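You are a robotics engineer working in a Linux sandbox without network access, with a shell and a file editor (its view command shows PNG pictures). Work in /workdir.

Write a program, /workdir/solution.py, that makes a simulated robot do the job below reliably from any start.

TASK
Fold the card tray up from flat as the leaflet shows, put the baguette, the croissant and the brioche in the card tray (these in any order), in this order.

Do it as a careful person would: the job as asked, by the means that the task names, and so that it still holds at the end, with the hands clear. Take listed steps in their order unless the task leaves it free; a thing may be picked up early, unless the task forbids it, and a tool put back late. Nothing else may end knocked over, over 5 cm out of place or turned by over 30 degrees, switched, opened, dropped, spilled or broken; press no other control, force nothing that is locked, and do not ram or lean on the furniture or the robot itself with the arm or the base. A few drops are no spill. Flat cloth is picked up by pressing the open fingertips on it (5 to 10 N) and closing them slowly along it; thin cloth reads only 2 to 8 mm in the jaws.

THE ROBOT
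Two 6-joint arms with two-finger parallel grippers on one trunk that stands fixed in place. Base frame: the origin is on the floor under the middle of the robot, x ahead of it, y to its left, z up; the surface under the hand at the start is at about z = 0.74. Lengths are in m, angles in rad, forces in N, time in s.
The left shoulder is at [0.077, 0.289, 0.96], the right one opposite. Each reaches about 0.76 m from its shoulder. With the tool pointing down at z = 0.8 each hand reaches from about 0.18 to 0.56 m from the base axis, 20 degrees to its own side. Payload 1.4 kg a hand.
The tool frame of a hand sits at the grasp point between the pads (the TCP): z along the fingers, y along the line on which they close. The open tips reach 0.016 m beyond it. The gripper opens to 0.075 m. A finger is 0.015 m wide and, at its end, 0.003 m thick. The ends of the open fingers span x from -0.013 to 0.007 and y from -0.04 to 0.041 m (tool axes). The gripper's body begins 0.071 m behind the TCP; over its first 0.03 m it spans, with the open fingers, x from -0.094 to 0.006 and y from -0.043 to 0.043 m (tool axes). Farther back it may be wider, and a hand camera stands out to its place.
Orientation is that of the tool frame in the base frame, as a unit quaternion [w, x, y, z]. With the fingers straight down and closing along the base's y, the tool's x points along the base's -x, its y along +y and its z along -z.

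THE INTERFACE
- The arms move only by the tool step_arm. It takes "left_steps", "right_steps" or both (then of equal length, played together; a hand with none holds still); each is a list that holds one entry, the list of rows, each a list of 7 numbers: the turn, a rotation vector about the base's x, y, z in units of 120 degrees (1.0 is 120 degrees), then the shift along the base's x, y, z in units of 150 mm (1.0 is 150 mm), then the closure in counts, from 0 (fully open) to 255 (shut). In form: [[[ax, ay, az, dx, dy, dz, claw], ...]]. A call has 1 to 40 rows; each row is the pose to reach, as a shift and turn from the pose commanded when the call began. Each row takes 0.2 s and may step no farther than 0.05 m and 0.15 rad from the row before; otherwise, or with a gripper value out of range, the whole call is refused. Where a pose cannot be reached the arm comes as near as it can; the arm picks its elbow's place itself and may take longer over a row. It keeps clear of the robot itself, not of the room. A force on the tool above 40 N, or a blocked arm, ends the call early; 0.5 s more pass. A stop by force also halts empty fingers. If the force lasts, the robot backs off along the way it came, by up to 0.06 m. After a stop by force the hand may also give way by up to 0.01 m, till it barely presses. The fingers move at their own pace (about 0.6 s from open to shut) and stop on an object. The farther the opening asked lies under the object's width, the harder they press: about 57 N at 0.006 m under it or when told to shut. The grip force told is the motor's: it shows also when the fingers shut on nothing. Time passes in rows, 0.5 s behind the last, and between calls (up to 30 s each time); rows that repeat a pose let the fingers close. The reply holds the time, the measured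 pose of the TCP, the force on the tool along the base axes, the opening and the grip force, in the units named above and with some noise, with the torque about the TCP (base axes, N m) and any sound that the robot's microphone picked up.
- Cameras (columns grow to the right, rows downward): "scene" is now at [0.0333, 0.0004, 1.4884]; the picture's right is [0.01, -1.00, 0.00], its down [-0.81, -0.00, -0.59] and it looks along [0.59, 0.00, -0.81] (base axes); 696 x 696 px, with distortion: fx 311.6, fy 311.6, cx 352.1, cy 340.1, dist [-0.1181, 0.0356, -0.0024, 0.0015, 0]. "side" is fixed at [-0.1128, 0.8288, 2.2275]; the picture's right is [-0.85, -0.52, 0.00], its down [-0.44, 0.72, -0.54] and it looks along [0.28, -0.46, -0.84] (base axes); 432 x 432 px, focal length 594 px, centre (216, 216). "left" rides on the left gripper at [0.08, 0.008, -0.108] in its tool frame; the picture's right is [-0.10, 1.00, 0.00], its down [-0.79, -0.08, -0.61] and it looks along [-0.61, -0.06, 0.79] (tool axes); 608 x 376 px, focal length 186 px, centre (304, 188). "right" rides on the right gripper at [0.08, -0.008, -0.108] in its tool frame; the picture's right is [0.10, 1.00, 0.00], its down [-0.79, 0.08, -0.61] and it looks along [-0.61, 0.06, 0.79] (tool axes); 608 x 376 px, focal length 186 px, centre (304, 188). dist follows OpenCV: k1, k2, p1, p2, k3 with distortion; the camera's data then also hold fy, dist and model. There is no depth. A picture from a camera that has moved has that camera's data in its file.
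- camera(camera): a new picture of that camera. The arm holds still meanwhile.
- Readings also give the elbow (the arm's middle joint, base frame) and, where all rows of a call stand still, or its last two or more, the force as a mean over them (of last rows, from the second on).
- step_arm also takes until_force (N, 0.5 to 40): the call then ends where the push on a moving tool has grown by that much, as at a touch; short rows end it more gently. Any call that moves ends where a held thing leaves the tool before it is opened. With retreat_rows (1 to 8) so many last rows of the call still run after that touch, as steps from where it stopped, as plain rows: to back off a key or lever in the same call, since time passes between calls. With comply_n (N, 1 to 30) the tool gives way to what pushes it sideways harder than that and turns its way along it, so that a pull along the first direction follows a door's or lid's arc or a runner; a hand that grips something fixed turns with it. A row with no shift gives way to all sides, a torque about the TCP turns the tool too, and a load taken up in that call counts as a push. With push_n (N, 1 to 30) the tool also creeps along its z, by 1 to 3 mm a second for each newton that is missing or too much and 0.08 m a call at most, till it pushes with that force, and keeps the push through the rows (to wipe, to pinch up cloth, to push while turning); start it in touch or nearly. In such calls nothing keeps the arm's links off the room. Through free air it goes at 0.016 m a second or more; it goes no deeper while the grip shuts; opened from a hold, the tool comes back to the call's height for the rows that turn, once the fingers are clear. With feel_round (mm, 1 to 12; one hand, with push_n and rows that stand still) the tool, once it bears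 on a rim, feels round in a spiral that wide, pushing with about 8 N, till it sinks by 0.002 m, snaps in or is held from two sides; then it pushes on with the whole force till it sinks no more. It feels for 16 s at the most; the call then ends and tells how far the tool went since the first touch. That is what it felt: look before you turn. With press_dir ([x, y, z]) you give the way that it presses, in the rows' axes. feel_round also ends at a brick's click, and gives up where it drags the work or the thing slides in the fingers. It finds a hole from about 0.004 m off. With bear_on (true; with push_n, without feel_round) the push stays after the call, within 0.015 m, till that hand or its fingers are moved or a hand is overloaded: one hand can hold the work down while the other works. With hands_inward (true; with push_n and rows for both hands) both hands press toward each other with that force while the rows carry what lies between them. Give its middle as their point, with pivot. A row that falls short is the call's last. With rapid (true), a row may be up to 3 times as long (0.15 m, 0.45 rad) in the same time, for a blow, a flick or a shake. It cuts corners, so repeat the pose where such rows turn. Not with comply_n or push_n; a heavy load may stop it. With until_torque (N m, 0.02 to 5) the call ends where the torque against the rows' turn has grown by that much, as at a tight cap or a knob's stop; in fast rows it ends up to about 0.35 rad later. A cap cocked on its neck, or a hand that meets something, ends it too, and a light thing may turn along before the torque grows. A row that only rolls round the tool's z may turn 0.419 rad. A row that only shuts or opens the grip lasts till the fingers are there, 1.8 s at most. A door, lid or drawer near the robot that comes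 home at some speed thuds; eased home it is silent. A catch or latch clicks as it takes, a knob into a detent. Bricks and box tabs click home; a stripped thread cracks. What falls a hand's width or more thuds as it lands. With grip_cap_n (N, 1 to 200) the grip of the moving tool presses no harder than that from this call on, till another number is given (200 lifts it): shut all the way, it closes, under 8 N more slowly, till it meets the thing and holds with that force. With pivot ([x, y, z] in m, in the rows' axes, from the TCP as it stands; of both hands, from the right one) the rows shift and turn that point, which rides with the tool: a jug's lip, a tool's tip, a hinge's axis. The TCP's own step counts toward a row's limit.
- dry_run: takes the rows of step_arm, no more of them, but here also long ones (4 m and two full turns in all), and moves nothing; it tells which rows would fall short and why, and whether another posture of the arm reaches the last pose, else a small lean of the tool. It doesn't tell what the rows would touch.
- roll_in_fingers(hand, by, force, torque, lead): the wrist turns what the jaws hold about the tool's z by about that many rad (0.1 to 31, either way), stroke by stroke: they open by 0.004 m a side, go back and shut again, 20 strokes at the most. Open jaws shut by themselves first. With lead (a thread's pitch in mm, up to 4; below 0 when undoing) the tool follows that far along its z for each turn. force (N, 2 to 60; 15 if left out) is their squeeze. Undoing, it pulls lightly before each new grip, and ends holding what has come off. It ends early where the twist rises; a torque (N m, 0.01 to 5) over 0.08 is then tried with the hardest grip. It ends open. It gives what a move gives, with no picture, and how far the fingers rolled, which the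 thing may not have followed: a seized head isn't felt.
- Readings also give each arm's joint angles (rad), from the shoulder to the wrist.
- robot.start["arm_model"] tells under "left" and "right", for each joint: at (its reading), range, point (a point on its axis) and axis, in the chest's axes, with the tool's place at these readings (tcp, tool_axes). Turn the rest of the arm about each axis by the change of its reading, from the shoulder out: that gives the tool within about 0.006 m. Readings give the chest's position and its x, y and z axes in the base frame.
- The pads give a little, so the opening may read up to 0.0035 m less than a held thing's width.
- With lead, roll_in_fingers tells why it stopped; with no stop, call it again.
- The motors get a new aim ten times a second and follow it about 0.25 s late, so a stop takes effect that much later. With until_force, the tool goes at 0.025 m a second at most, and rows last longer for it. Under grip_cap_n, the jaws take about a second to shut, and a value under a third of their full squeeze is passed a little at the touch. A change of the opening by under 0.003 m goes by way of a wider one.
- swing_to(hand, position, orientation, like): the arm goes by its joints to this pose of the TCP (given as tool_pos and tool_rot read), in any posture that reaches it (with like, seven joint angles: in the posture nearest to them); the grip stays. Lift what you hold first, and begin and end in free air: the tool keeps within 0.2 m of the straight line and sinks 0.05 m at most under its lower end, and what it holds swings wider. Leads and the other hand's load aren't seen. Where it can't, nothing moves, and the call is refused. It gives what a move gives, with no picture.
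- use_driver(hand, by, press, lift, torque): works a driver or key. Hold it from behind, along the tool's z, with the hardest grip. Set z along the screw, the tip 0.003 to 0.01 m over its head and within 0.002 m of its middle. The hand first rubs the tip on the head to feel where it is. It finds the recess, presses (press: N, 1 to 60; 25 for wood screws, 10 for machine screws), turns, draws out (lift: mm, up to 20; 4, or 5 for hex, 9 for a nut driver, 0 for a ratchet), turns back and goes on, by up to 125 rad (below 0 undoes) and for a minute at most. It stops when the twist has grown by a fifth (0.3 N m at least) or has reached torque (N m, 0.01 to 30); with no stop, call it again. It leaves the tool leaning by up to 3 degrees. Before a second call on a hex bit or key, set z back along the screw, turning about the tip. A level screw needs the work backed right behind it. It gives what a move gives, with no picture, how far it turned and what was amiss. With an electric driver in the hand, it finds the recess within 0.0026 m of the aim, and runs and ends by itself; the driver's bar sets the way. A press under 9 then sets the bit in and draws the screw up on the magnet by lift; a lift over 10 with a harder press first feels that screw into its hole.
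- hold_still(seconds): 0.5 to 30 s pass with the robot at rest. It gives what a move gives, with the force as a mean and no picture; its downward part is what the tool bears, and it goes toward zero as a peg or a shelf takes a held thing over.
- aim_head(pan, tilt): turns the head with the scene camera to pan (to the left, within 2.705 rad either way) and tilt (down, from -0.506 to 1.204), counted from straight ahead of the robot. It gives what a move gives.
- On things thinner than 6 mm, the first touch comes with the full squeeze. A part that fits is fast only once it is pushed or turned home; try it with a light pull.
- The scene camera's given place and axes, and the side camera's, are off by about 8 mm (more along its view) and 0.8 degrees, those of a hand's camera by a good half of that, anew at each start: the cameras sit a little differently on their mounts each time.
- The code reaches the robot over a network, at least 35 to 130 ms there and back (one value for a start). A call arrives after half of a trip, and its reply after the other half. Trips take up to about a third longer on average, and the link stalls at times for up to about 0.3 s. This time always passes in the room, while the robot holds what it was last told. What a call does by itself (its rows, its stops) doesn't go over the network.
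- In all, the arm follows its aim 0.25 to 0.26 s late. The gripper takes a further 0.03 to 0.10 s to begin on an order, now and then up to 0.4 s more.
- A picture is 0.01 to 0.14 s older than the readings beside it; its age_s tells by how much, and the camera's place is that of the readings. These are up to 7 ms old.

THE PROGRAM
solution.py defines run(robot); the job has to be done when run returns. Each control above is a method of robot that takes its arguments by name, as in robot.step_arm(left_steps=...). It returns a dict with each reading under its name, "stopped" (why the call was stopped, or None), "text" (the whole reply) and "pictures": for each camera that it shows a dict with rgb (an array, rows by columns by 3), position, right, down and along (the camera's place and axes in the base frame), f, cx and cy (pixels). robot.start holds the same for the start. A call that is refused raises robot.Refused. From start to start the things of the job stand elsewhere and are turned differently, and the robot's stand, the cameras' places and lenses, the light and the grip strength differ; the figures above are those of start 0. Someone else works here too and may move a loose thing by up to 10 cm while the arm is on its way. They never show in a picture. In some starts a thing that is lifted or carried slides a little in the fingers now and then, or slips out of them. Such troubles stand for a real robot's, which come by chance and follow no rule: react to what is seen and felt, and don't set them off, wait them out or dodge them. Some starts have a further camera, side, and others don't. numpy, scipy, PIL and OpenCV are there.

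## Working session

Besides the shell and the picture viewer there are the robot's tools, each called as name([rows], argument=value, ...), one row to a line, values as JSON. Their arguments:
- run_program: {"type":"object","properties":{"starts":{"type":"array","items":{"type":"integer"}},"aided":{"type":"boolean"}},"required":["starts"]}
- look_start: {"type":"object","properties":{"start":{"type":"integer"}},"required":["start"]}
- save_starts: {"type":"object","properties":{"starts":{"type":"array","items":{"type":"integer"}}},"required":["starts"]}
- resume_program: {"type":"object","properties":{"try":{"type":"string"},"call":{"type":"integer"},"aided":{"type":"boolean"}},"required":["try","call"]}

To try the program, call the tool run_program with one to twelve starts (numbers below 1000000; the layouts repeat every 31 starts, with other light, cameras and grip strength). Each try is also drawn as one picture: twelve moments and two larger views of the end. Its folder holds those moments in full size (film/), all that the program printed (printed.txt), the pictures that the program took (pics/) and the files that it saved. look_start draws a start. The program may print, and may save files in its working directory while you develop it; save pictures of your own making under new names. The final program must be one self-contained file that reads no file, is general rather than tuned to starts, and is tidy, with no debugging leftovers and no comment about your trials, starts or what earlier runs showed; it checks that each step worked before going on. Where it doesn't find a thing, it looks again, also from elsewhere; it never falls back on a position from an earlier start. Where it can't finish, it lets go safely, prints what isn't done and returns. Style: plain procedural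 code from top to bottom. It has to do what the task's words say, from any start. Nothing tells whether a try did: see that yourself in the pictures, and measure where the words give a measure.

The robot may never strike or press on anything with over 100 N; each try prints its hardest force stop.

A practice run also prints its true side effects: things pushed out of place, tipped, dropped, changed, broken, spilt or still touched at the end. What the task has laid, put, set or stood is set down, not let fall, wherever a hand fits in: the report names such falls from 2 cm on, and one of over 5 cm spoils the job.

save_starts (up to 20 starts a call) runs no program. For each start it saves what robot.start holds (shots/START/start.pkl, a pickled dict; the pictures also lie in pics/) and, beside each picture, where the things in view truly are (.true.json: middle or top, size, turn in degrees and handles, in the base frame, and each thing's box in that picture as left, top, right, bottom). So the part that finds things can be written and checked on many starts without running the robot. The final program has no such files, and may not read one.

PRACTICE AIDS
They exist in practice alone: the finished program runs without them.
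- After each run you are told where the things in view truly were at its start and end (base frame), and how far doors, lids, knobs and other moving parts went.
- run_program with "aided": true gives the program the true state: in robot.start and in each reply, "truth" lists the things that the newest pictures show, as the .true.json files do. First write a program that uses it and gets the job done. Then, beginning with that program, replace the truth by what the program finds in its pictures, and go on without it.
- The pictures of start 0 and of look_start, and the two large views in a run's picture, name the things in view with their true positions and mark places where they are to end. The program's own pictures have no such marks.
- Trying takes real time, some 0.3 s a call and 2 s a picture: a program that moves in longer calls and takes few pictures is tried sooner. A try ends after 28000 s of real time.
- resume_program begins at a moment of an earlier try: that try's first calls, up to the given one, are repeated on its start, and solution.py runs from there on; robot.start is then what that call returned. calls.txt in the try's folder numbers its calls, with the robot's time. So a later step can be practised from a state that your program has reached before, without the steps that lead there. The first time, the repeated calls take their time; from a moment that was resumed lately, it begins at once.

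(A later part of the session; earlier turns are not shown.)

```bash
cd /workdir; cat src/a_arm.py src/dbg.py
```

```text
"""Folds the card tray from its flat blank and puts the three breads in it.

Tray frame: origin in the middle of the base, x (v) across the tray and away from the robot,
y (u) along the tray and to the left, z up. Angles are in degrees, except those of the joints.
"""
from itertools import product
from types import SimpleNamespace

import cv2
import numpy as np
from scipy.ndimage import map_coordinates
from scipy.optimize import least_squares
from scipy.spatial.transform import Rotation

A = np.array
UP = A([0, 0, 1.0])
DOWN = np.diag([-1.0, 1, -1])
SIDE = {'left': 1, 'right': -1}
OTHER = {'left': 'right', 'right': 'left'}

# The arm: link lengths, joint ranges, joint stiffness (N m/rad) and the lag that friction causes (rad).
UPPER, FORE, FORE_OFFSET, WRIST = 0.264, 0.245, 0.0603, 0.0739
TOOL = A([0.044, 0, 0.1662])
TIP = A([0.001, 0, 0.016])
LOW = A([-2.583, -1.535, 0.035, -1.535, 0.035, -2.059])
HIGH = A([3.019, 2.059, 3.054, 1.535, 3.106, 2.059])
STIFFNESS = A([80, 80, 80, 15, 12, 10.0])
LAG = A([7, 19, 16, 17, 14, 13]) * 1e-3

# Balls that cover forearm, wrist and hand: link, centre and radius in mm.
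BALLS = A([[0, -5, -7, -13, 44], [0, -2, 3, -67, 47], [0, 0, 0, -120, 35], [0, 30, 0, -180, 40],
           [0, 60, -10, -256, 66], [1, 10, -19, 21, 20], [1, -55, 2, -25, 32], [1, -71, -18, 4, 21],
           [1, 10, -7, -69, 46], [2, 3, 19, -5, 53], [3, -107, 43, -87, 4], [3, -81, -22, -103, 16],
           [3, -34, 21, -91, 14], [3, -26, -56, -86, 6], [3, 121, -15, -132, 4], [3, -29, 66, -38, 14],
           [3, -3, -60, -18, 12], [3, 56, 1, -118, 13]]) * [1, 0.001, 0.001, 0.001, 0.001]

# Kept clear round the trunk's axis, and the farthest that a pressing hand is aimed past its place.
TRUNK, STRAIN = 0.142, 0.118

# Points on the underside of the gripper's body and on its camera, in the tool frame.
HULL = A([(x, y, z) for x in np.linspace(-0.094, 0.006, 6) for y in np.linspace(-0.043, 0.043, 5)
          for z in (-0.071, -0.1, -0.13)] + [(x, y, -0.095) for x in (0.06, 0.09, 0.11) for y in (-0.025, 0.025)]
         + [(x * t, y * t, -0.071 * t) for x in (-0.08, -0.04, 0) for y in (-0.025, 0.025) for t in (0.55, 0.8)])

S = SimpleNamespace()


class Trouble(Exception):
    """A move was stopped, or a step did not work."""


# ---------------------------------------------------------------- geometry and kinematics

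def turn_of(vector):
    return Rotation.from_rotvec(vector).as_matrix()


def vector_of(R):
    return Rotation.from_matrix(R).as_rotvec()


def polar(angle):
    return A([np.cos(np.radians(angle)), np.sin(np.radians(angle))])


def bearing(x, y):
    return (np.degrees(np.arctan2(y, x)) + 60) % 360 - 60


def rx(angle):
    c, s = polar(angle)
    return A([[1, 0, 0], [0, c, -s], [0, s, c]])


def ry(angle):
    c, s = polar(angle)
    return A([[c, 0, s], [0, 1, 0], [-s, 0, c]])


def rz(angle):
    c, s = polar(angle)
    return A([[c, -s, 0], [s, c, 0], [0, 0, 1]])


def yaw_of(R):
    return np.degrees(np.arctan2(R[1, 0], R[0, 0]))


def links(hand, joints):
    """Axes and origin of the forearm, the two wrist links and the tool."""
    s, q = SIDE[hand], np.degrees(joints)
    base = rz(-s * q[0])
    fore = base @ ry(q[1] + q[2])
    wrist = fore @ ry(q[3])
    roll = wrist @ rx(-s * (q[4] - 90))
    tool = roll @ rz(-s * q[5])
    elbow = A([0.06, s * 0.3, 0.9595]) + base @ ([0.02, 0, 0] + ry(q[1]) @ [0, 0, UPPER])
    first = elbow + fore @ [-FORE_OFFSET, 0, FORE]
    second = first + wrist @ [0, 0, WRIST]
    return [(first, fore), (second, wrist), (second, roll), (second + tool @ TOOL, tool)]


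def forward(hand, joints):
    return links(hand, joints)[-1]


def inverse(hand, p, R):
    """Joint angles for a pose of the TCP, and the cosine of the elbow's bend (over 1: out of reach)."""
    s = SIDE[hand]
    w = p - R @ TOOL - [0.06, s * 0.3, 0.9595]
    heading = np.arctan2(w[1], w[0])
    local = rz(-np.degrees(heading)) @ R
    pitch = np.arctan2(local[0, 2], local[2, 2]) % (2 * np.pi)
    tilt = -np.arcsin(np.clip(local[1, 2], -1, 1))
    roll = np.radians(yaw_of(rx(-np.degrees(tilt)) @ ry(-np.degrees(pitch)) @ local))
    r, z = np.hypot(w[0], w[1]) - 0.02 - WRIST * np.sin(pitch), w[2] - WRIST * np.cos(pitch)
    lower = np.hypot(FORE, FORE_OFFSET)
    stretch = (r * r + z * z - UPPER ** 2 - lower ** 2) / (2 * UPPER * lower)
    bend = np.arccos(np.clip(stretch, -1, 1))
    shoulder = np.arctan2(r, z) - np.arctan2(lower * np.sin(bend), UPPER + lower * np.cos(bend))
    elbow = bend + np.arctan2(FORE_OFFSET, FORE)
    return A([-s * heading, shoulder, elbow, pitch - shoulder - elbow, np.pi / 2 - s * tilt, -s * roll]), stretch


def tip_jacobian(hand, joints):
    def tip(q):
        p, R = forward(hand, q)
        return p + R @ TIP
    return (A([tip(joints + step) for step in np.eye(6) * 1e-5]) - tip(joints)).T / 1e-5


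def wind_up(hand, joints, push):
    """How far the soft joints must be aimed past their place for the tip to push like this."""
    return tip_jacobian(hand, joints).T @ push / STIFFNESS if np.any(push) else np.zeros(6)


def balls(hand, joints):
    frames = A([np.c_[R * [1, SIDE[hand], 1], p] for p, R in links(hand, joints)])
    return np.einsum('kij,kj->ki', frames[BALLS[:, 0].astype(int)], np.c_[BALLS[:, 1:4], np.ones(len(BALLS))])


def shapes(hand, targets):
    """The arm's balls at these targets, as it stands and as it is aimed; None if one is out of reach."""
    found = []
    for p, R, _, push in targets:
        joints, stretch = inverse(hand, p, R)
        for q in (joints, joints + wind_up(hand, joints, push)):
            if stretch > 0.96 or (q < LOW + 0.04).any() or (q > HIGH - 0.04).any():
                return None
            found.append(balls(hand, q))
        if (np.hypot(*found[-2][:, :2].T) - BALLS[:, 4]).min() < TRUNK or brushes(hand, p, R):
            return None
    return A(found)


def gap(one, other):
    apart = np.linalg.norm(one[:, None, :, None] - other[None, :, None], axis=-1)
    return (apart - BALLS[:, 4:] - BALLS[:, 4]).min()


def plan(hand, rest, *works):
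    """Picks an option (cost, key, targets) for the other hand and for each of this hand's works, arms apart."""
    def reachable(arm, options):
        found = [(cost, key, shapes(arm, targets)) for cost, key, targets in options]
        return [option for option in found if option[2] is not None]

    def worth(option, other):
        room = gap(option[2], other[2])
        return -option[0] - 100 * max(0.018 - room, 0) if room > 0.004 else -np.inf

    works, best = [reachable(hand, work) for work in works], (-np.inf,)
    for other in reachable(OTHER[hand], rest) if all(works) else ():
        picks = [max(((worth(option, other), option[1]) for option in work), key=lambda pick: pick[0]) for work in works]
        total = sum(pick[0] for pick in picks) - other[0]
        if total > best[0]:
            best = (total, other[1], *(pick[1] for pick in picks))
    if len(best) == 1:
        raise Trouble('the two hands cannot both reach the tray')
    log('plan', round(best[0],2), best[1][0], np.round(np.degrees(vector_of(best[1][1]@DOWN))), [b if np.isscalar(b) else b[0] for b in best[2:]])
    return best[1:]


# ---------------------------------------------------------------- moving

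def keep(reply):
    if 'left_tool_pos' in reply:
        S.last = reply
    note(reply)
    return reply


def measured(hand):
    w, x, y, z = S.last[hand + '_tool_rot']
    return A(S.last[hand + '_tool_pos']), Rotation.from_quat([x, y, z, w]).as_matrix()


def opening(hand):
    return S.last[hand + '_opening']


def claw_for(width):
    return int(np.clip(round(255 * (1 - width / 0.075)), 0, 255))


def settle(hand, p, R):
    """Notes that the hand is aimed at this pose and pushes on nothing."""
    S.aim[hand] = S.goal[hand] = (A(p, float), R)
    S.push[hand], S.wound[hand] = np.zeros(3), np.zeros(6)


def check(reply):
    if reply['stopped'] or 'out of reach' in reply['text']:
        for hand in SIDE:
            settle(hand, *measured(hand))
        raise Trouble(reply['stopped'] or 'a pose is out of reach')


def swing(hand, p, R):
    x, y, z, w = Rotation.from_matrix(R).as_quat().tolist()
    like = np.insert(inverse(hand, A(p), R)[0], 2, 0).tolist()
    reply = keep(S.robot.swing_to(hand=hand, position=A(p, float).tolist(), orientation=[w, x, y, z], like=like))
    settle(hand, p, R)
    check(reply)


def target(p, R, claw=None, push=(0, 0, 0)):
    return A(p, float), R, claw, A(push, float)


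def between(a, b, count):
    turn = vector_of(b[1] @ a[1].T)
    return [(a[0] + (b[0] - a[0]) * t, turn_of(turn * t) @ a[1], b[2], a[3] + (b[3] - a[3]) * t)
            for t in np.arange(1, count + 1) / count]


def subdivide(starts, paths, step, twist, ramp, least):
    """Rows through the targets of each hand, in step with one another."""
    rows = {hand: [starts[hand]] for hand in paths}
    for targets in zip(*paths.values()):
        legs = {hand: (rows[hand][-1], (p, R, rows[hand][-1][2] if claw is None else claw, push))
                for hand, (p, R, claw, push) in zip(paths, targets)}
        count = max(max(np.linalg.norm(b[0] - a[0]) / step, np.linalg.norm(vector_of(b[1] @ a[1].T)) / twist,
                        np.linalg.norm(b[3] - a[3]) / ramp, least) for a, b in legs.values())
        for hand, (a, b) in legs.items():
            rows[hand] += between(a, b, int(np.ceil(count - 1e-6)))
    return {hand: rows[hand][1:] for hand in paths}


def lead(hand, rows, gain):
    """Aims that make the soft, rubbing joints follow the rows and push as the rows ask."""
    now = inverse(hand, *measured(hand))[0]
    aim = inverse(hand, *S.aim[hand])[0] - S.wound[hand]
    lag, aims = LAG * gain, []
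    for p, R, claw, push in rows:
        wanted = inverse(hand, p, R)[0]
        moving = abs(wanted - now) > 3e-4
        aim = np.where(moving, wanted + lag * np.sign(wanted - now), np.clip(aim, wanted - lag, wanted + lag))
        now = np.where(moving, wanted, now)
        S.wound[hand] = wind_up(hand, wanted, push)
        aims.append(target(*forward(hand, aim + S.wound[hand]), claw))
    return aims


def play(paths, step=0.02, twist=0.08, ramp=3.0, least=1, gain=0.9, **options):
    """Moves hands through their targets (TCP, axes, claw, push). A hand left out keeps its push."""
    rows = subdivide({h: (*S.goal[h], S.claw[h], S.push[h]) for h in paths}, paths, step, twist, ramp, least)
    aims = subdivide({h: target(*S.aim[h], S.claw[h]) for h in paths},
                     {h: lead(h, rows[h], gain) for h in paths}, 0.048, 0.145, 1, 1)
    for hand in paths:
        S.goal[hand], S.push[hand] = rows[hand][-1][:2], rows[hand][-1][3]
    for first in range(0, len(aims[hand]), 40):
        steps = {}
        for hand in paths:
            part, (p0, R0) = aims[hand][first:first + 40], S.aim[hand]
            steps[hand + '_steps'] = [[[*(vector_of(R @ R0.T) / np.radians(120)).tolist(),
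                                        *((p - p0) / 0.15).tolist(), claw] for p, R, claw, _ in part]]
            S.aim[hand], S.claw[hand] = part[-1][:2], part[-1][2]
        reply = keep(S.robot.step_arm(**steps, **options))
        check(reply)
    return reply


def go(hand, targets, **how):
    return play({hand: targets}, **how)


def travel(hand, targets):
    return go(hand, targets, step=0.04, twist=0.13)


def picture(camera):
    return keep(S.robot.camera(camera=camera))['pictures'][camera]


def give(R, push):
    """How far the fingertip stays behind its reading when it pushes."""
    return 0.0003 * push - 0.0002 * R[:, 2] * (R[:, 2] @ push)


def on_tray(hand, place, R, claw=None, push=(0, 0, 0), point=TIP):
    """Target that brings a point of the tool to a place; place, axes and push are in the tray frame."""
    origin, T = S.frame[hand]
    push = A(push, float)
    return target(origin + T @ (place + give(R, push) - R @ point), T @ R, claw, T @ push)


def tip_on_tray(hand, point=TIP):
    (origin, T), (p, R) = S.frame[hand], measured(hand)
    return T.T @ (p + R @ point - give(R, S.push[hand]) - origin)


def felt(hand):
    """The tip's push in the tray frame, from how far the joints stay behind their aim."""
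    joints = inverse(hand, *measured(hand))[0]
    behind = inverse(hand, *S.aim[hand])[0] - joints
    behind -= np.clip(behind, -LAG / 2, LAG / 2)
    weighted = tip_jacobian(hand, joints).T / (STIFFNESS * LAG)[:, None]
    return S.frame[hand][1].T @ np.linalg.lstsq(weighted, behind / LAG, rcond=None)[0]


def pointing(hand, lean=0, pitch=0, yaw=0):
    """Fingers down and closing along the tray (yaw 90: across it), leaning to the hand's side and to the robot."""
    return ry(-pitch) @ rx(-SIDE[hand] * lean) @ rz(-SIDE[hand] * yaw) @ DOWN


import pickle
np.set_printoptions(precision=4,suppress=True,linewidth=200)
TRUTH={}; DUMP=[]
LOG=[]
def log(*a):
    if not str(a[0]).startswith('   crease'): LOG.append(' '.join(map(str,a)))
CALLS=[0]
def note(r):
    CALLS[0]+=1
    for t in r.get('truth',[]): TRUTH[t['name']]=t
    std=('t:','left_','right_','chest','head pan','stops so far','left joints allow','right joints allow')
    x=[l[:160] for l in r.get('text','').split('\n') if l and not l.startswith(std)]
    if x and 'left_tool_pos' in r and not r.get('pictures'): log('  NOTE',*x)
def now(n): return TRUTH.get('card tray '+n,{}).get('now',np.nan)
SH={'front wall':'F','back wall':'B','right front ear':'RFe','right back ear':'RBe','left front ear':'LFe','left back ear':'LBe','right outer wall':'Ro','right wall top':'Rt','right inner wall':'Ri','left outer wall':'Lo','left wall top':'Lt','left inner wall':'Li'}
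def ang(tag=''):
    T=TRUTH; t=T.get('card tray')
    if t: log('    #%d'%(CALLS[0]-1),tag,'tray',t['centre'],t['yaw'],'tilt',t['tilt'],' '.join(f"{v}={T['card tray '+k]['now']:.0f}" for k,v in SH.items() if 'card tray '+k in T and abs(T['card tray '+k]['now'])>0.5))
def angs():
    T=TRUTH; t=T.get('card tray')
    return t and ' '.join(f"{v}={T['card tray '+k]['now']:.0f}" for k,v in SH.items() if 'card tray '+k in T and abs(T['card tray '+k]['now']-S.__dict__.setdefault('said',{}).get(k,0))>1.2 and not S.said.update({k:T['card tray '+k]['now']}))
def true_angles(T):
    g=lambda n:T.get('card tray '+n,{}).get('now',0); r={}
    for a,an in((1,'back'),(-1,'front')):
        r['wall',a]=g(an+' wall')
        for b,bn in((1,'left'),(-1,'right')):
            r['ear',a,b]=g(f'{bn} {an} ear'); r['outer',b]=g(bn+' outer wall'); r['top',b]=g(bn+' wall top'); r['inner',b]=g(bn+' inner wall')
    return r
def trayframe():
    t=TRUTH['card tray']; return A(t['centre']),rz((t['yaw']+180)%180-90)
def where(h,at=TIP): return np.round(tip_on_tray(h,at)*1000,1)
def dump(tag,h,c):
    DUMP.append(dict(tag=tag,hand=h,pic=c,meas={a:measured(a) for a in SIDE},eye=dict(S.eye),frame=dict(getattr(S,'frame',{})),truth=dict(TRUTH),angles=dict(S.angle)))
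def flush(): pickle.dump(DUMP,open('dump.pkl','wb')); open('log.txt','w').write('\n'.join(LOG)+'\n')

def resume(robot):
    begin(robot)
    for h in SIDE: swing(h, measured(h)[0]+0.01*UP, measured(h)[1])
    dump('scene',None,picture('scene'))
    S.angle=true_angles(TRUTH); S.tray=trayframe(); S.frame={h:S.tray for h in SIDE}
    S.standing={('wall',a) for a in (1,-1) if S.angle['wall',a]>30}|{('ears',b) for b in (1,-1) if S.angle['ear',1,b]>30}
    ang('resumed')
```

```bash
cd /workdir; cat src/b_see.py src/b_loc.py
```

```text
# ---------------------------------------------------------------- the tray's shape

# Creases: long walls at v = WALL, ears at u = EAR, end walls at u = END, their tops and inner walls beyond.
WALL, EAR, END, TOP, INNER = 0.0885, 0.1084, 0.1108, 0.1548, 0.1597
HEIGHT, FLAP = 0.0442, 0.0918


def outline(corners, a=1, b=1):
    """Points 4 mm apart round a panel of the flat blank."""
    corners = A(corners) * [a, b]
    sides = [np.linspace(p, q, int(np.linalg.norm(q - p) / 0.004) + 1, endpoint=False)
             for p, q in zip(corners, np.roll(corners, -1, 0))]
    return np.insert(np.vstack(sides), 2, 0.001, axis=1)


def oblong(v0, v1, u0, u1):
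    return [(v0, u0), (v1, u0), (v1, u1), (v0, u1)]


def make_panels():
    """Each panel's outline and its creases (name, axis, side, place), from the outermost to the base."""
    ear = [(0.091, EAR), (0.1311, EAR), (0.1271, 0.168), (0.114, 0.1933), (0.095, 0.1933), (0.091, 0.189)]
    panels = {'base': (outline(oblong(-WALL, WALL, -END, END)), [])}
    for a, b in product((1, -1), repeat=2):
        wall, outer, top = (('wall', a), 0, a, WALL), (('outer', b), 1, b, END), (('top', b), 1, b, TOP)
        panels['slot', a, b] = outline(oblong(0.029, 0.066, 0.1043, 0.1083), a, b), []
        panels['wall', a] = outline(oblong(WALL, WALL + HEIGHT, -EAR, EAR), a), [wall]
        panels['ear', a, b] = outline(ear, a, b), [(('ear', a, b), 1, b, EAR), wall]
        panels['outer', b] = outline(oblong(-0.0895, 0.0895, END, TOP), 1, b), [outer]
        panels['top', b] = outline(oblong(-0.0875, 0.0875, TOP, INNER), 1, b), [top, outer]
        panels['inner', b] = (outline([(-0.087, INNER), (0.087, INNER), (0.0839, 0.2026), (-0.0839, 0.2026)], 1, b),
                              [(('inner', b), 1, b, INNER), top, outer])
    return dict(sorted(panels.items(), key=lambda item: len(item[1][1])))


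PANELS = make_panels()


def folded(name, angles):
    points, creases = PANELS[name][0].copy(), PANELS[name][1]
    for crease, axis, side, place in creases:
        (c, s), out, z = polar(angles.get(crease, 0)), side * points[:, axis] - place, points[:, 2]
        points[:, axis], points[:, 2] = side * (place + c * out - s * z), s * out + c * z
    return points


# ---------------------------------------------------------------- seeing

def camera_pose(c):
    U, _, V = np.linalg.svd(A([c['right'], c['down'], c['along']], float))
    return U @ V, A(c['position'], float)


def project(c, points, pose=None):
    R, t = pose or camera_pose(c)
    X = (A(points) - t) @ R.T
    depth = np.maximum(X[..., 2], 1e-3)
    x, y = np.clip(X[..., 0] / depth, -3, 3), np.clip(X[..., 1] / depth, -3, 3)
    if 'dist' in c:
        k1, k2, p1, p2, k3 = c['dist']
        r2 = x * x + y * y
        g = 1 + r2 * (k1 + r2 * (k2 + r2 * k3))
        x, y = x * g + 2 * p1 * x * y + p2 * (r2 + 2 * x * x), y * g + p1 * (r2 + 2 * y * y) + 2 * p2 * x * y
    return np.stack([c['cx'] + c['f'] * x, c['cy'] + c.get('fy', c['f']) * y], -1)


def sample(image, at, outside=0):
    return map_coordinates(image, [at[..., 1], at[..., 0]], order=1, cval=outside)


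def silhouette(c, pose, angles, border=0):
    mask = np.zeros(A(c['rgb'].shape[:2]) + 2 * border, np.uint8)
    for name in PANELS:
        corners = np.int32((project(c, folded(name, angles), pose) + border) * 16)
        cv2.fillPoly(mask, [corners], int(name[0] != 'slot'), shift=4)
    return mask.astype(np.float32)


def white_of(rgb, mask):
    inside = rgb[mask > 0].astype(np.float32)
    if len(inside) < 200:
        raise Trouble('the tray is not in view')
    return np.median(inside[inside[:, 2] >= np.percentile(inside[:, 2], 70)], 0)


def warmth(tint):
    return (tint[..., 0] - tint[..., 2]) / (tint[..., 0] + tint[..., 2] + 0.05)


def materials(rgb, white):
    """How much each pixel looks like card and like wood, and a level that steps from the one to the other."""
    tint = rgb / white
    wood = np.clip((warmth(tint) - 0.07) / 0.08, 0, 1)
    return (1 - wood) * np.clip((tint[..., 2] - 0.3) / 0.15, 0, 1), wood, tint[..., 2] - 0.45 * tint[..., 0]


def slide(c, pose, angles, evidence, reach):
    """The camera's pose, turned so that the tray's silhouette covers the most card and the least wood."""
    mask = cv2.resize(silhouette(c, pose, angles, reach), None, fx=0.5, fy=0.5, interpolation=cv2.INTER_AREA)
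    score = cv2.matchTemplate(mask, cv2.resize(evidence, None, fx=0.5, fy=0.5), cv2.TM_CCORR)
    shift = 2 * A(cv2.minMaxLoc(score)[3]) - reach
    return turn_of(A([shift[1], -shift[0], 0]) / c['f'] * 0.8) @ pose[0], pose[1]


def edges(c, pose, angles, used, wood, level, reach):
    """For the used points that lie on the silhouette: which they are, where the edge is seen, its normal."""
    mask = silhouette(c, pose, angles)
    shape = [folded(name, angles) for name in PANELS]
    points, ahead = np.vstack(shape), np.vstack([np.roll(part, -1, 0) for part in shape])
    at, way = project(c, points, pose), project(c, ahead, pose) - project(c, points, pose)
    way /= np.linalg.norm(way, axis=1, keepdims=True) + 1e-9
    normal = way[:, ::-1] * [1, -1]
    side = np.round(sample(mask, at - 2 * normal, np.nan) - sample(mask, at + 2 * normal, np.nan))
    index = np.nonzero(used & (abs(side) == 1) & ((points - pose[1]) @ pose[0][2] > 0.03))[0]
    at, way, normal = at[index], way[index], normal[index] * side[index, None]
    steps = np.arange(-reach - 1.5, reach + 1.6, 0.5)
    line = at[:, None] + steps[:, None] * normal[:, None]
    profile = sum(sample(level, line + k * way[:, None], np.nan) for k in (-1, 0, 1)) / 3
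    drop = np.nan_to_num(profile[:, :-4] - profile[:, 4:]) * (sample(wood, line + normal[:, None])[:, 4:] > 0.4)
    rows, best = np.arange(len(index)), np.clip(drop.argmax(1), 1, drop.shape[1] - 2)
    a, b, d = (drop[rows, best + k] for k in (-1, 0, 1))
    offset = steps[best + 2] + 0.25 * np.clip((a - d) / np.minimum(a - 2 * b + d, -1e-6), -2, 2)
    good = b > 0.08
    return index[good], (at + offset[:, None] * normal)[good], normal[good]


def read_crease(c, pose, angles, name, evidence):
    """The angle at which a wall or ear covers card, not wood, and its cut edge follows a thin dark line."""
    blue = c['rgb'][..., 2].astype(np.float32) + 10
    line = cv2.GaussianBlur(1 - blue / cv2.morphologyEx(blue, cv2.MORPH_CLOSE, np.ones((7, 7))), (0, 0), 1)
    v, u, _ = abs(PANELS[name][0].T)
    cut, choices = (v > 0.132, range(0, 112, 3)) if name[0] == 'wall' else ((u > 0.115) & (v > 0.1), range(-60, 125, 4))
    scores = []
    for angle in choices:
        tried = {**angles, name: angle}
        scores.append(sample(line, project(c, folded(name, tried)[cut], pose)).sum()
                      + 0.01 * (silhouette(c, pose, tried) * evidence).sum())
    log('   crease',name,choices[np.argmax(scores)],np.round((A(scores[::2])-max(scores))).astype(int))
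    return choices[np.argmax(scores)]


def fit_tray(c, pose, pivot, spread, reach, unknown=()):
    """The camera's pose in the tray frame, or None; it may turn about the pivot and shift by about spread.

    The creases named as unknown are read anew, the other folded ones are refined.
    """
    angles = dict(S.angle)
    card, wood, level = materials(c['rgb'], white_of(c['rgb'], silhouette(c, pose, angles)))
    loose = [name for name in angles if name in unknown or name[0] in ('wall', 'ear') and 3 < abs(angles[name]) != 90]
    steady = np.concatenate([np.full(len(points), all(crease[0] not in unknown for crease in creases))
                             & ((abs(abs(points[:, 0]) - WALL) > 1e-6) | (not unknown))
                             for points, creases in PANELS.values()])

    def guess(x):
        Q = turn_of(x[:3])
        return (pose[0] @ Q.T, pivot + Q @ (pose[1] - pivot) + x[3:6]), {
            **angles, **{name: angles[name] + change for name, change in zip(loose, x[6:])}}

    def misses(x):
        view, bent = guess(x)
        points = np.vstack([folded(name, bent) for name in PANELS])[index]
        return np.sum((project(c, points, view) - seen) * normal, 1)

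    def cost(x):
        miss = misses(x) / softness
        return np.r_[np.sign(miss) * np.sqrt(np.log1p(miss ** 2)), x / scale]

    scale = np.r_[spread, [5] * len(loose)]
    x, view = np.zeros(len(scale)), slide(c, pose, angles, np.float32(0.4 * card - wood), reach)
    for width, softness in ((10, 5), (10, 1.7), (7, 1.2), (4, 0.7), (2.5, 0.5)):
        if width == 4:
            for name in unknown:
                angles[name] = read_crease(c, view, angles, name, card - wood)
        index, seen, normal = edges(c, view, guess(x)[1], steady | (width <= 4), wood, level, width)
        x = least_squares(cost, x, x_scale=scale, max_nfev=12).x
        view = guess(x)[0]
    mask = cv2.erode(silhouette(c, *guess(x)), np.ones((5, 5)))
    log('   fit',(abs(misses(x)) < 1).sum(),len(index),round(float((mask * wood).sum() / (mask * card).sum()),3),np.degrees(x[:3]).round(1),(x[3:6]*1000).round(1),x[6:].round())
    S.dbg=guess(x),seen
    if (abs(misses(x)) < 1).sum() < (120 if 'dist' in c else 40) or (mask * wood).sum() > 0.06 * (mask * card).sum():
        return None
    S.angle.update({name: guess(x)[1][name] for name in unknown})
    return view


def apex(rgb, guess):
    """The pixel at the end of a dark finger that points up in the picture."""
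    x, y = int(guess[0]) - 25, int(guess[1]) - 25
    patch = cv2.resize(rgb[y:y + 55, x:x + 50].max(2).astype(np.float32), None, fx=6, fy=6, interpolation=cv2.INTER_CUBIC)
    dark = patch < (np.percentile(patch[-40:], 10) + np.percentile(patch[:90], 50)) / 2
    labels = cv2.connectedComponents(dark.astype(np.uint8))[1]
    rows, columns = np.nonzero(labels == np.bincount(labels[-3], dark[-3]).argmax())
    return A([x, y]) + (A([columns[rows < rows.min() + 9].mean(), rows.min()]) + 0.5) / 6 - 0.5


def calibrate(hand):
    """Finds where the camera sits on the hand from the open fingertips in its pictures."""
    (p, R), shots = S.goal[hand], []
    for offset in (0.014, -0.014, 0):
        go(hand, [target(p + [0, offset, 0], R, 0)], least=3)
        shots.append(picture(hand))
    c, brightest = shots[-1], np.max([shot['rgb'] for shot in shots], 0)
    (p, R), (axes, place) = measured(hand), camera_pose(c)
    axes, place = axes @ R, R.T @ (place - p)
    tips = A([[0.006, side * (opening(hand) / 2 + 0.002), 0.016] for side in (-1, 1)])
    seen = A([apex(brightest, guess) for guess in project(c, tips, (axes, place))])
    shift = least_squares(lambda x: (project(c, tips, (axes, place + x)) - seen).ravel(), np.zeros(3), x_scale=0.001).x
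    log('calib', hand, shift)
    S.eye[hand] = axes, place + shift * (np.linalg.norm(shift) < 0.012)
    return c


def eye_pose(hand):
    """The hand camera's pose in the tray frame."""
    (p, R), (axes, place), (origin, T) = measured(hand), S.eye[hand], S.frame[hand]
    return axes @ R.T @ T, T.T @ (p + R @ place - origin)


def covered(hand, places):
    """The share of these places of the tray frame at which the hand's camera sees card."""
    c, pose = picture(hand), eye_pose(hand)
    dump('covered', hand, c)
    card = materials(c['rgb'], white_of(c['rgb'], silhouette(c, pose, S.angle)))[0]
    log('  covered', sample(card, project(c, places, pose)).round(1))
    return sample(card, project(c, places, pose)).mean()


def locate(hand, unknown=()):
    """Finds the tray, as this hand must reckon it, with the hand's camera."""
    c = picture(hand) if hand in S.eye else calibrate(hand)
    dump('locate', hand, c)
    (p, R), (axes, place), (origin, T) = measured(hand), S.eye[hand], S.frame[hand]
    axes, place = axes @ R.T, p + R @ place
    view = fit_tray(c, (axes @ T, T.T @ (place - origin)), T.T @ (p - origin), [0.04] * 3 + [0.01] * 3, 40, unknown)
    if view is None:
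        raise Trouble('the tray is not where it was')
    T = axes.T @ view[0]
    S.frame[hand] = place - T @ view[1], T
    log('  locate', hand, S.frame[hand][0], np.degrees(vector_of(T)).round(1), {n: round(S.angle[n]) for n in unknown})


# ---------------------------------------------------------------- the table from the head camera

TABLE, CELL, CORNER, CELLS = 0.74, 0.0025, A([1.0, 0.8]), (360, 600)
BOARD = A(oblong(-0.12, 0.12, -0.105, 0.105))


def spot(cell):
    return CORNER - A(cell) * CELL


def top_view(c, z):
    """The picture laid on the level z: rows run toward the robot, columns to its right."""
    places = spot(np.moveaxis(np.indices(CELLS), 0, -1))
    pixels = project(c, np.insert(places, 2, z, axis=2)).astype(np.float32)
    return cv2.remap(c['rgb'], pixels[..., 0], pixels[..., 1], cv2.INTER_LINEAR).astype(np.float32)


def turned(polygon, yaw):
    return polygon @ rz(yaw)[:2, :2].T


def disk(radius):
    return cv2.getStructuringElement(cv2.MORPH_ELLIPSE, (2 * radius + 1, 2 * radius + 1))


def footprint():
    """The tray's outline from above, as far as it is folded now."""
    return cv2.convexHull(np.float32(np.vstack([folded(name, S.angle)[:, :2] for name in PANELS])))[:, 0]


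def search(value, polygon, yaws, rim):
    """Score, place and turn at which the value just inside the polygon most exceeds that just outside."""
    half, best = int(np.linalg.norm(polygon, axis=1).max() / CELL) + rim + 2, (-np.inf,)
    for yaw in yaws:
        inside = np.zeros((2 * half + 1, 2 * half + 1), np.uint8)
        cv2.fillPoly(inside, [np.int32((half - turned(polygon, yaw)[:, ::-1] / CELL) * 16)], 1, shift=4)
        inner, outer = inside - cv2.erode(inside, disk(rim)), cv2.dilate(inside, disk(rim)) - inside
        score = cv2.filter2D(value, -1, inner / inner.sum() - outer / outer.sum(), borderType=cv2.BORDER_REPLICATE)
        if score.max() > best[0]:
            best = float(score.max()), spot(np.unravel_index(score.argmax(), CELLS)), yaw
    return best


def find_shape(value, polygon):
    yaw = search(value, polygon, range(-90, 90, 6), 5)[2]
    return search(value, polygon, range(yaw - 5, yaw + 6), 3)


def park(hand):
    p, R = S.goal[hand]
    place = A([0.2, SIDE[hand] * 0.5, 0.92])
    if np.linalg.norm(p - place) > 0.01:
        travel(hand, [target([*p[:2], max(p[2], 0.88)], R), target(place, rz(SIDE[hand] * 30) @ DOWN)])


def survey():
    """Finds the tray, the table's front edge and the bread board, with both hands out of the way."""
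    for hand in SIDE:
        park(hand)
    for pan, tilt in ((0, 0), (0.25, 0.1), (-0.25, -0.1), (0, 0.2)):
        if pan or tilt or S.head_turned:
            keep(S.robot.aim_head(pan=pan, tilt=0.94 + tilt))
            S.head_turned = bool(pan or tilt)
        c = picture('scene')
        dump('scene', None, c)
        c['position'] = A(c['position']) + S.bias
        top, (axes, place) = top_view(c, TABLE), camera_pose(c)
        pale = np.clip(np.log((top[..., 2] + 8) / (np.median(top[100:280, 150:450, 2]) + 8)), 0, 0.7)
        _, origin, yaw = find_shape(pale, footprint())
        origin, T = np.r_[origin, TABLE], rz(yaw)
        view = fit_tray(c, (axes @ T, T.T @ (place - origin)), np.zeros(3), [0.002, 0.002, 0.1, 0.03, 0.03, 0.008], 16)
        if view is not None:
            break
    else:
        raise Trouble('the tray is not to be seen')
    T = axes.T @ view[0]
    origin = place - T @ view[1]
    c['position'] += UP * (TABLE + 0.001 - origin[2])
    S.tray = np.r_[origin[:2], TABLE + 0.001], rz(yaw_of(T))
    S.frame = {hand: S.tray for hand in SIDE}
    S.white = white_of(c['rgb'], silhouette(c, view, S.angle))
    wood = np.clip(warmth(top_view(c, TABLE) / S.white), 0, 0.3)[:, 170:470]
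    S.edge = spot([np.sort(wood[220:-4] - wood[224:], 1)[:, 120:280].mean(1).argmax() + 221.5, 0])[0]
    top = top_view(c, TABLE + 0.012)
    red = np.log(top[..., 0] + 5)
    dark = np.clip(np.median(red[warmth(top / S.white) > 0.3]) - red, 0.1, 0.6)
    S.board = find_shape(np.float32(dark * (1 + (warmth(top / S.white) > 0.03))), BOARD)[1:]
    log('survey', S.tray[0], round(yaw_of(T), 1), 'edge', round(S.edge, 3), 'board', S.board); ang()
    return c
```

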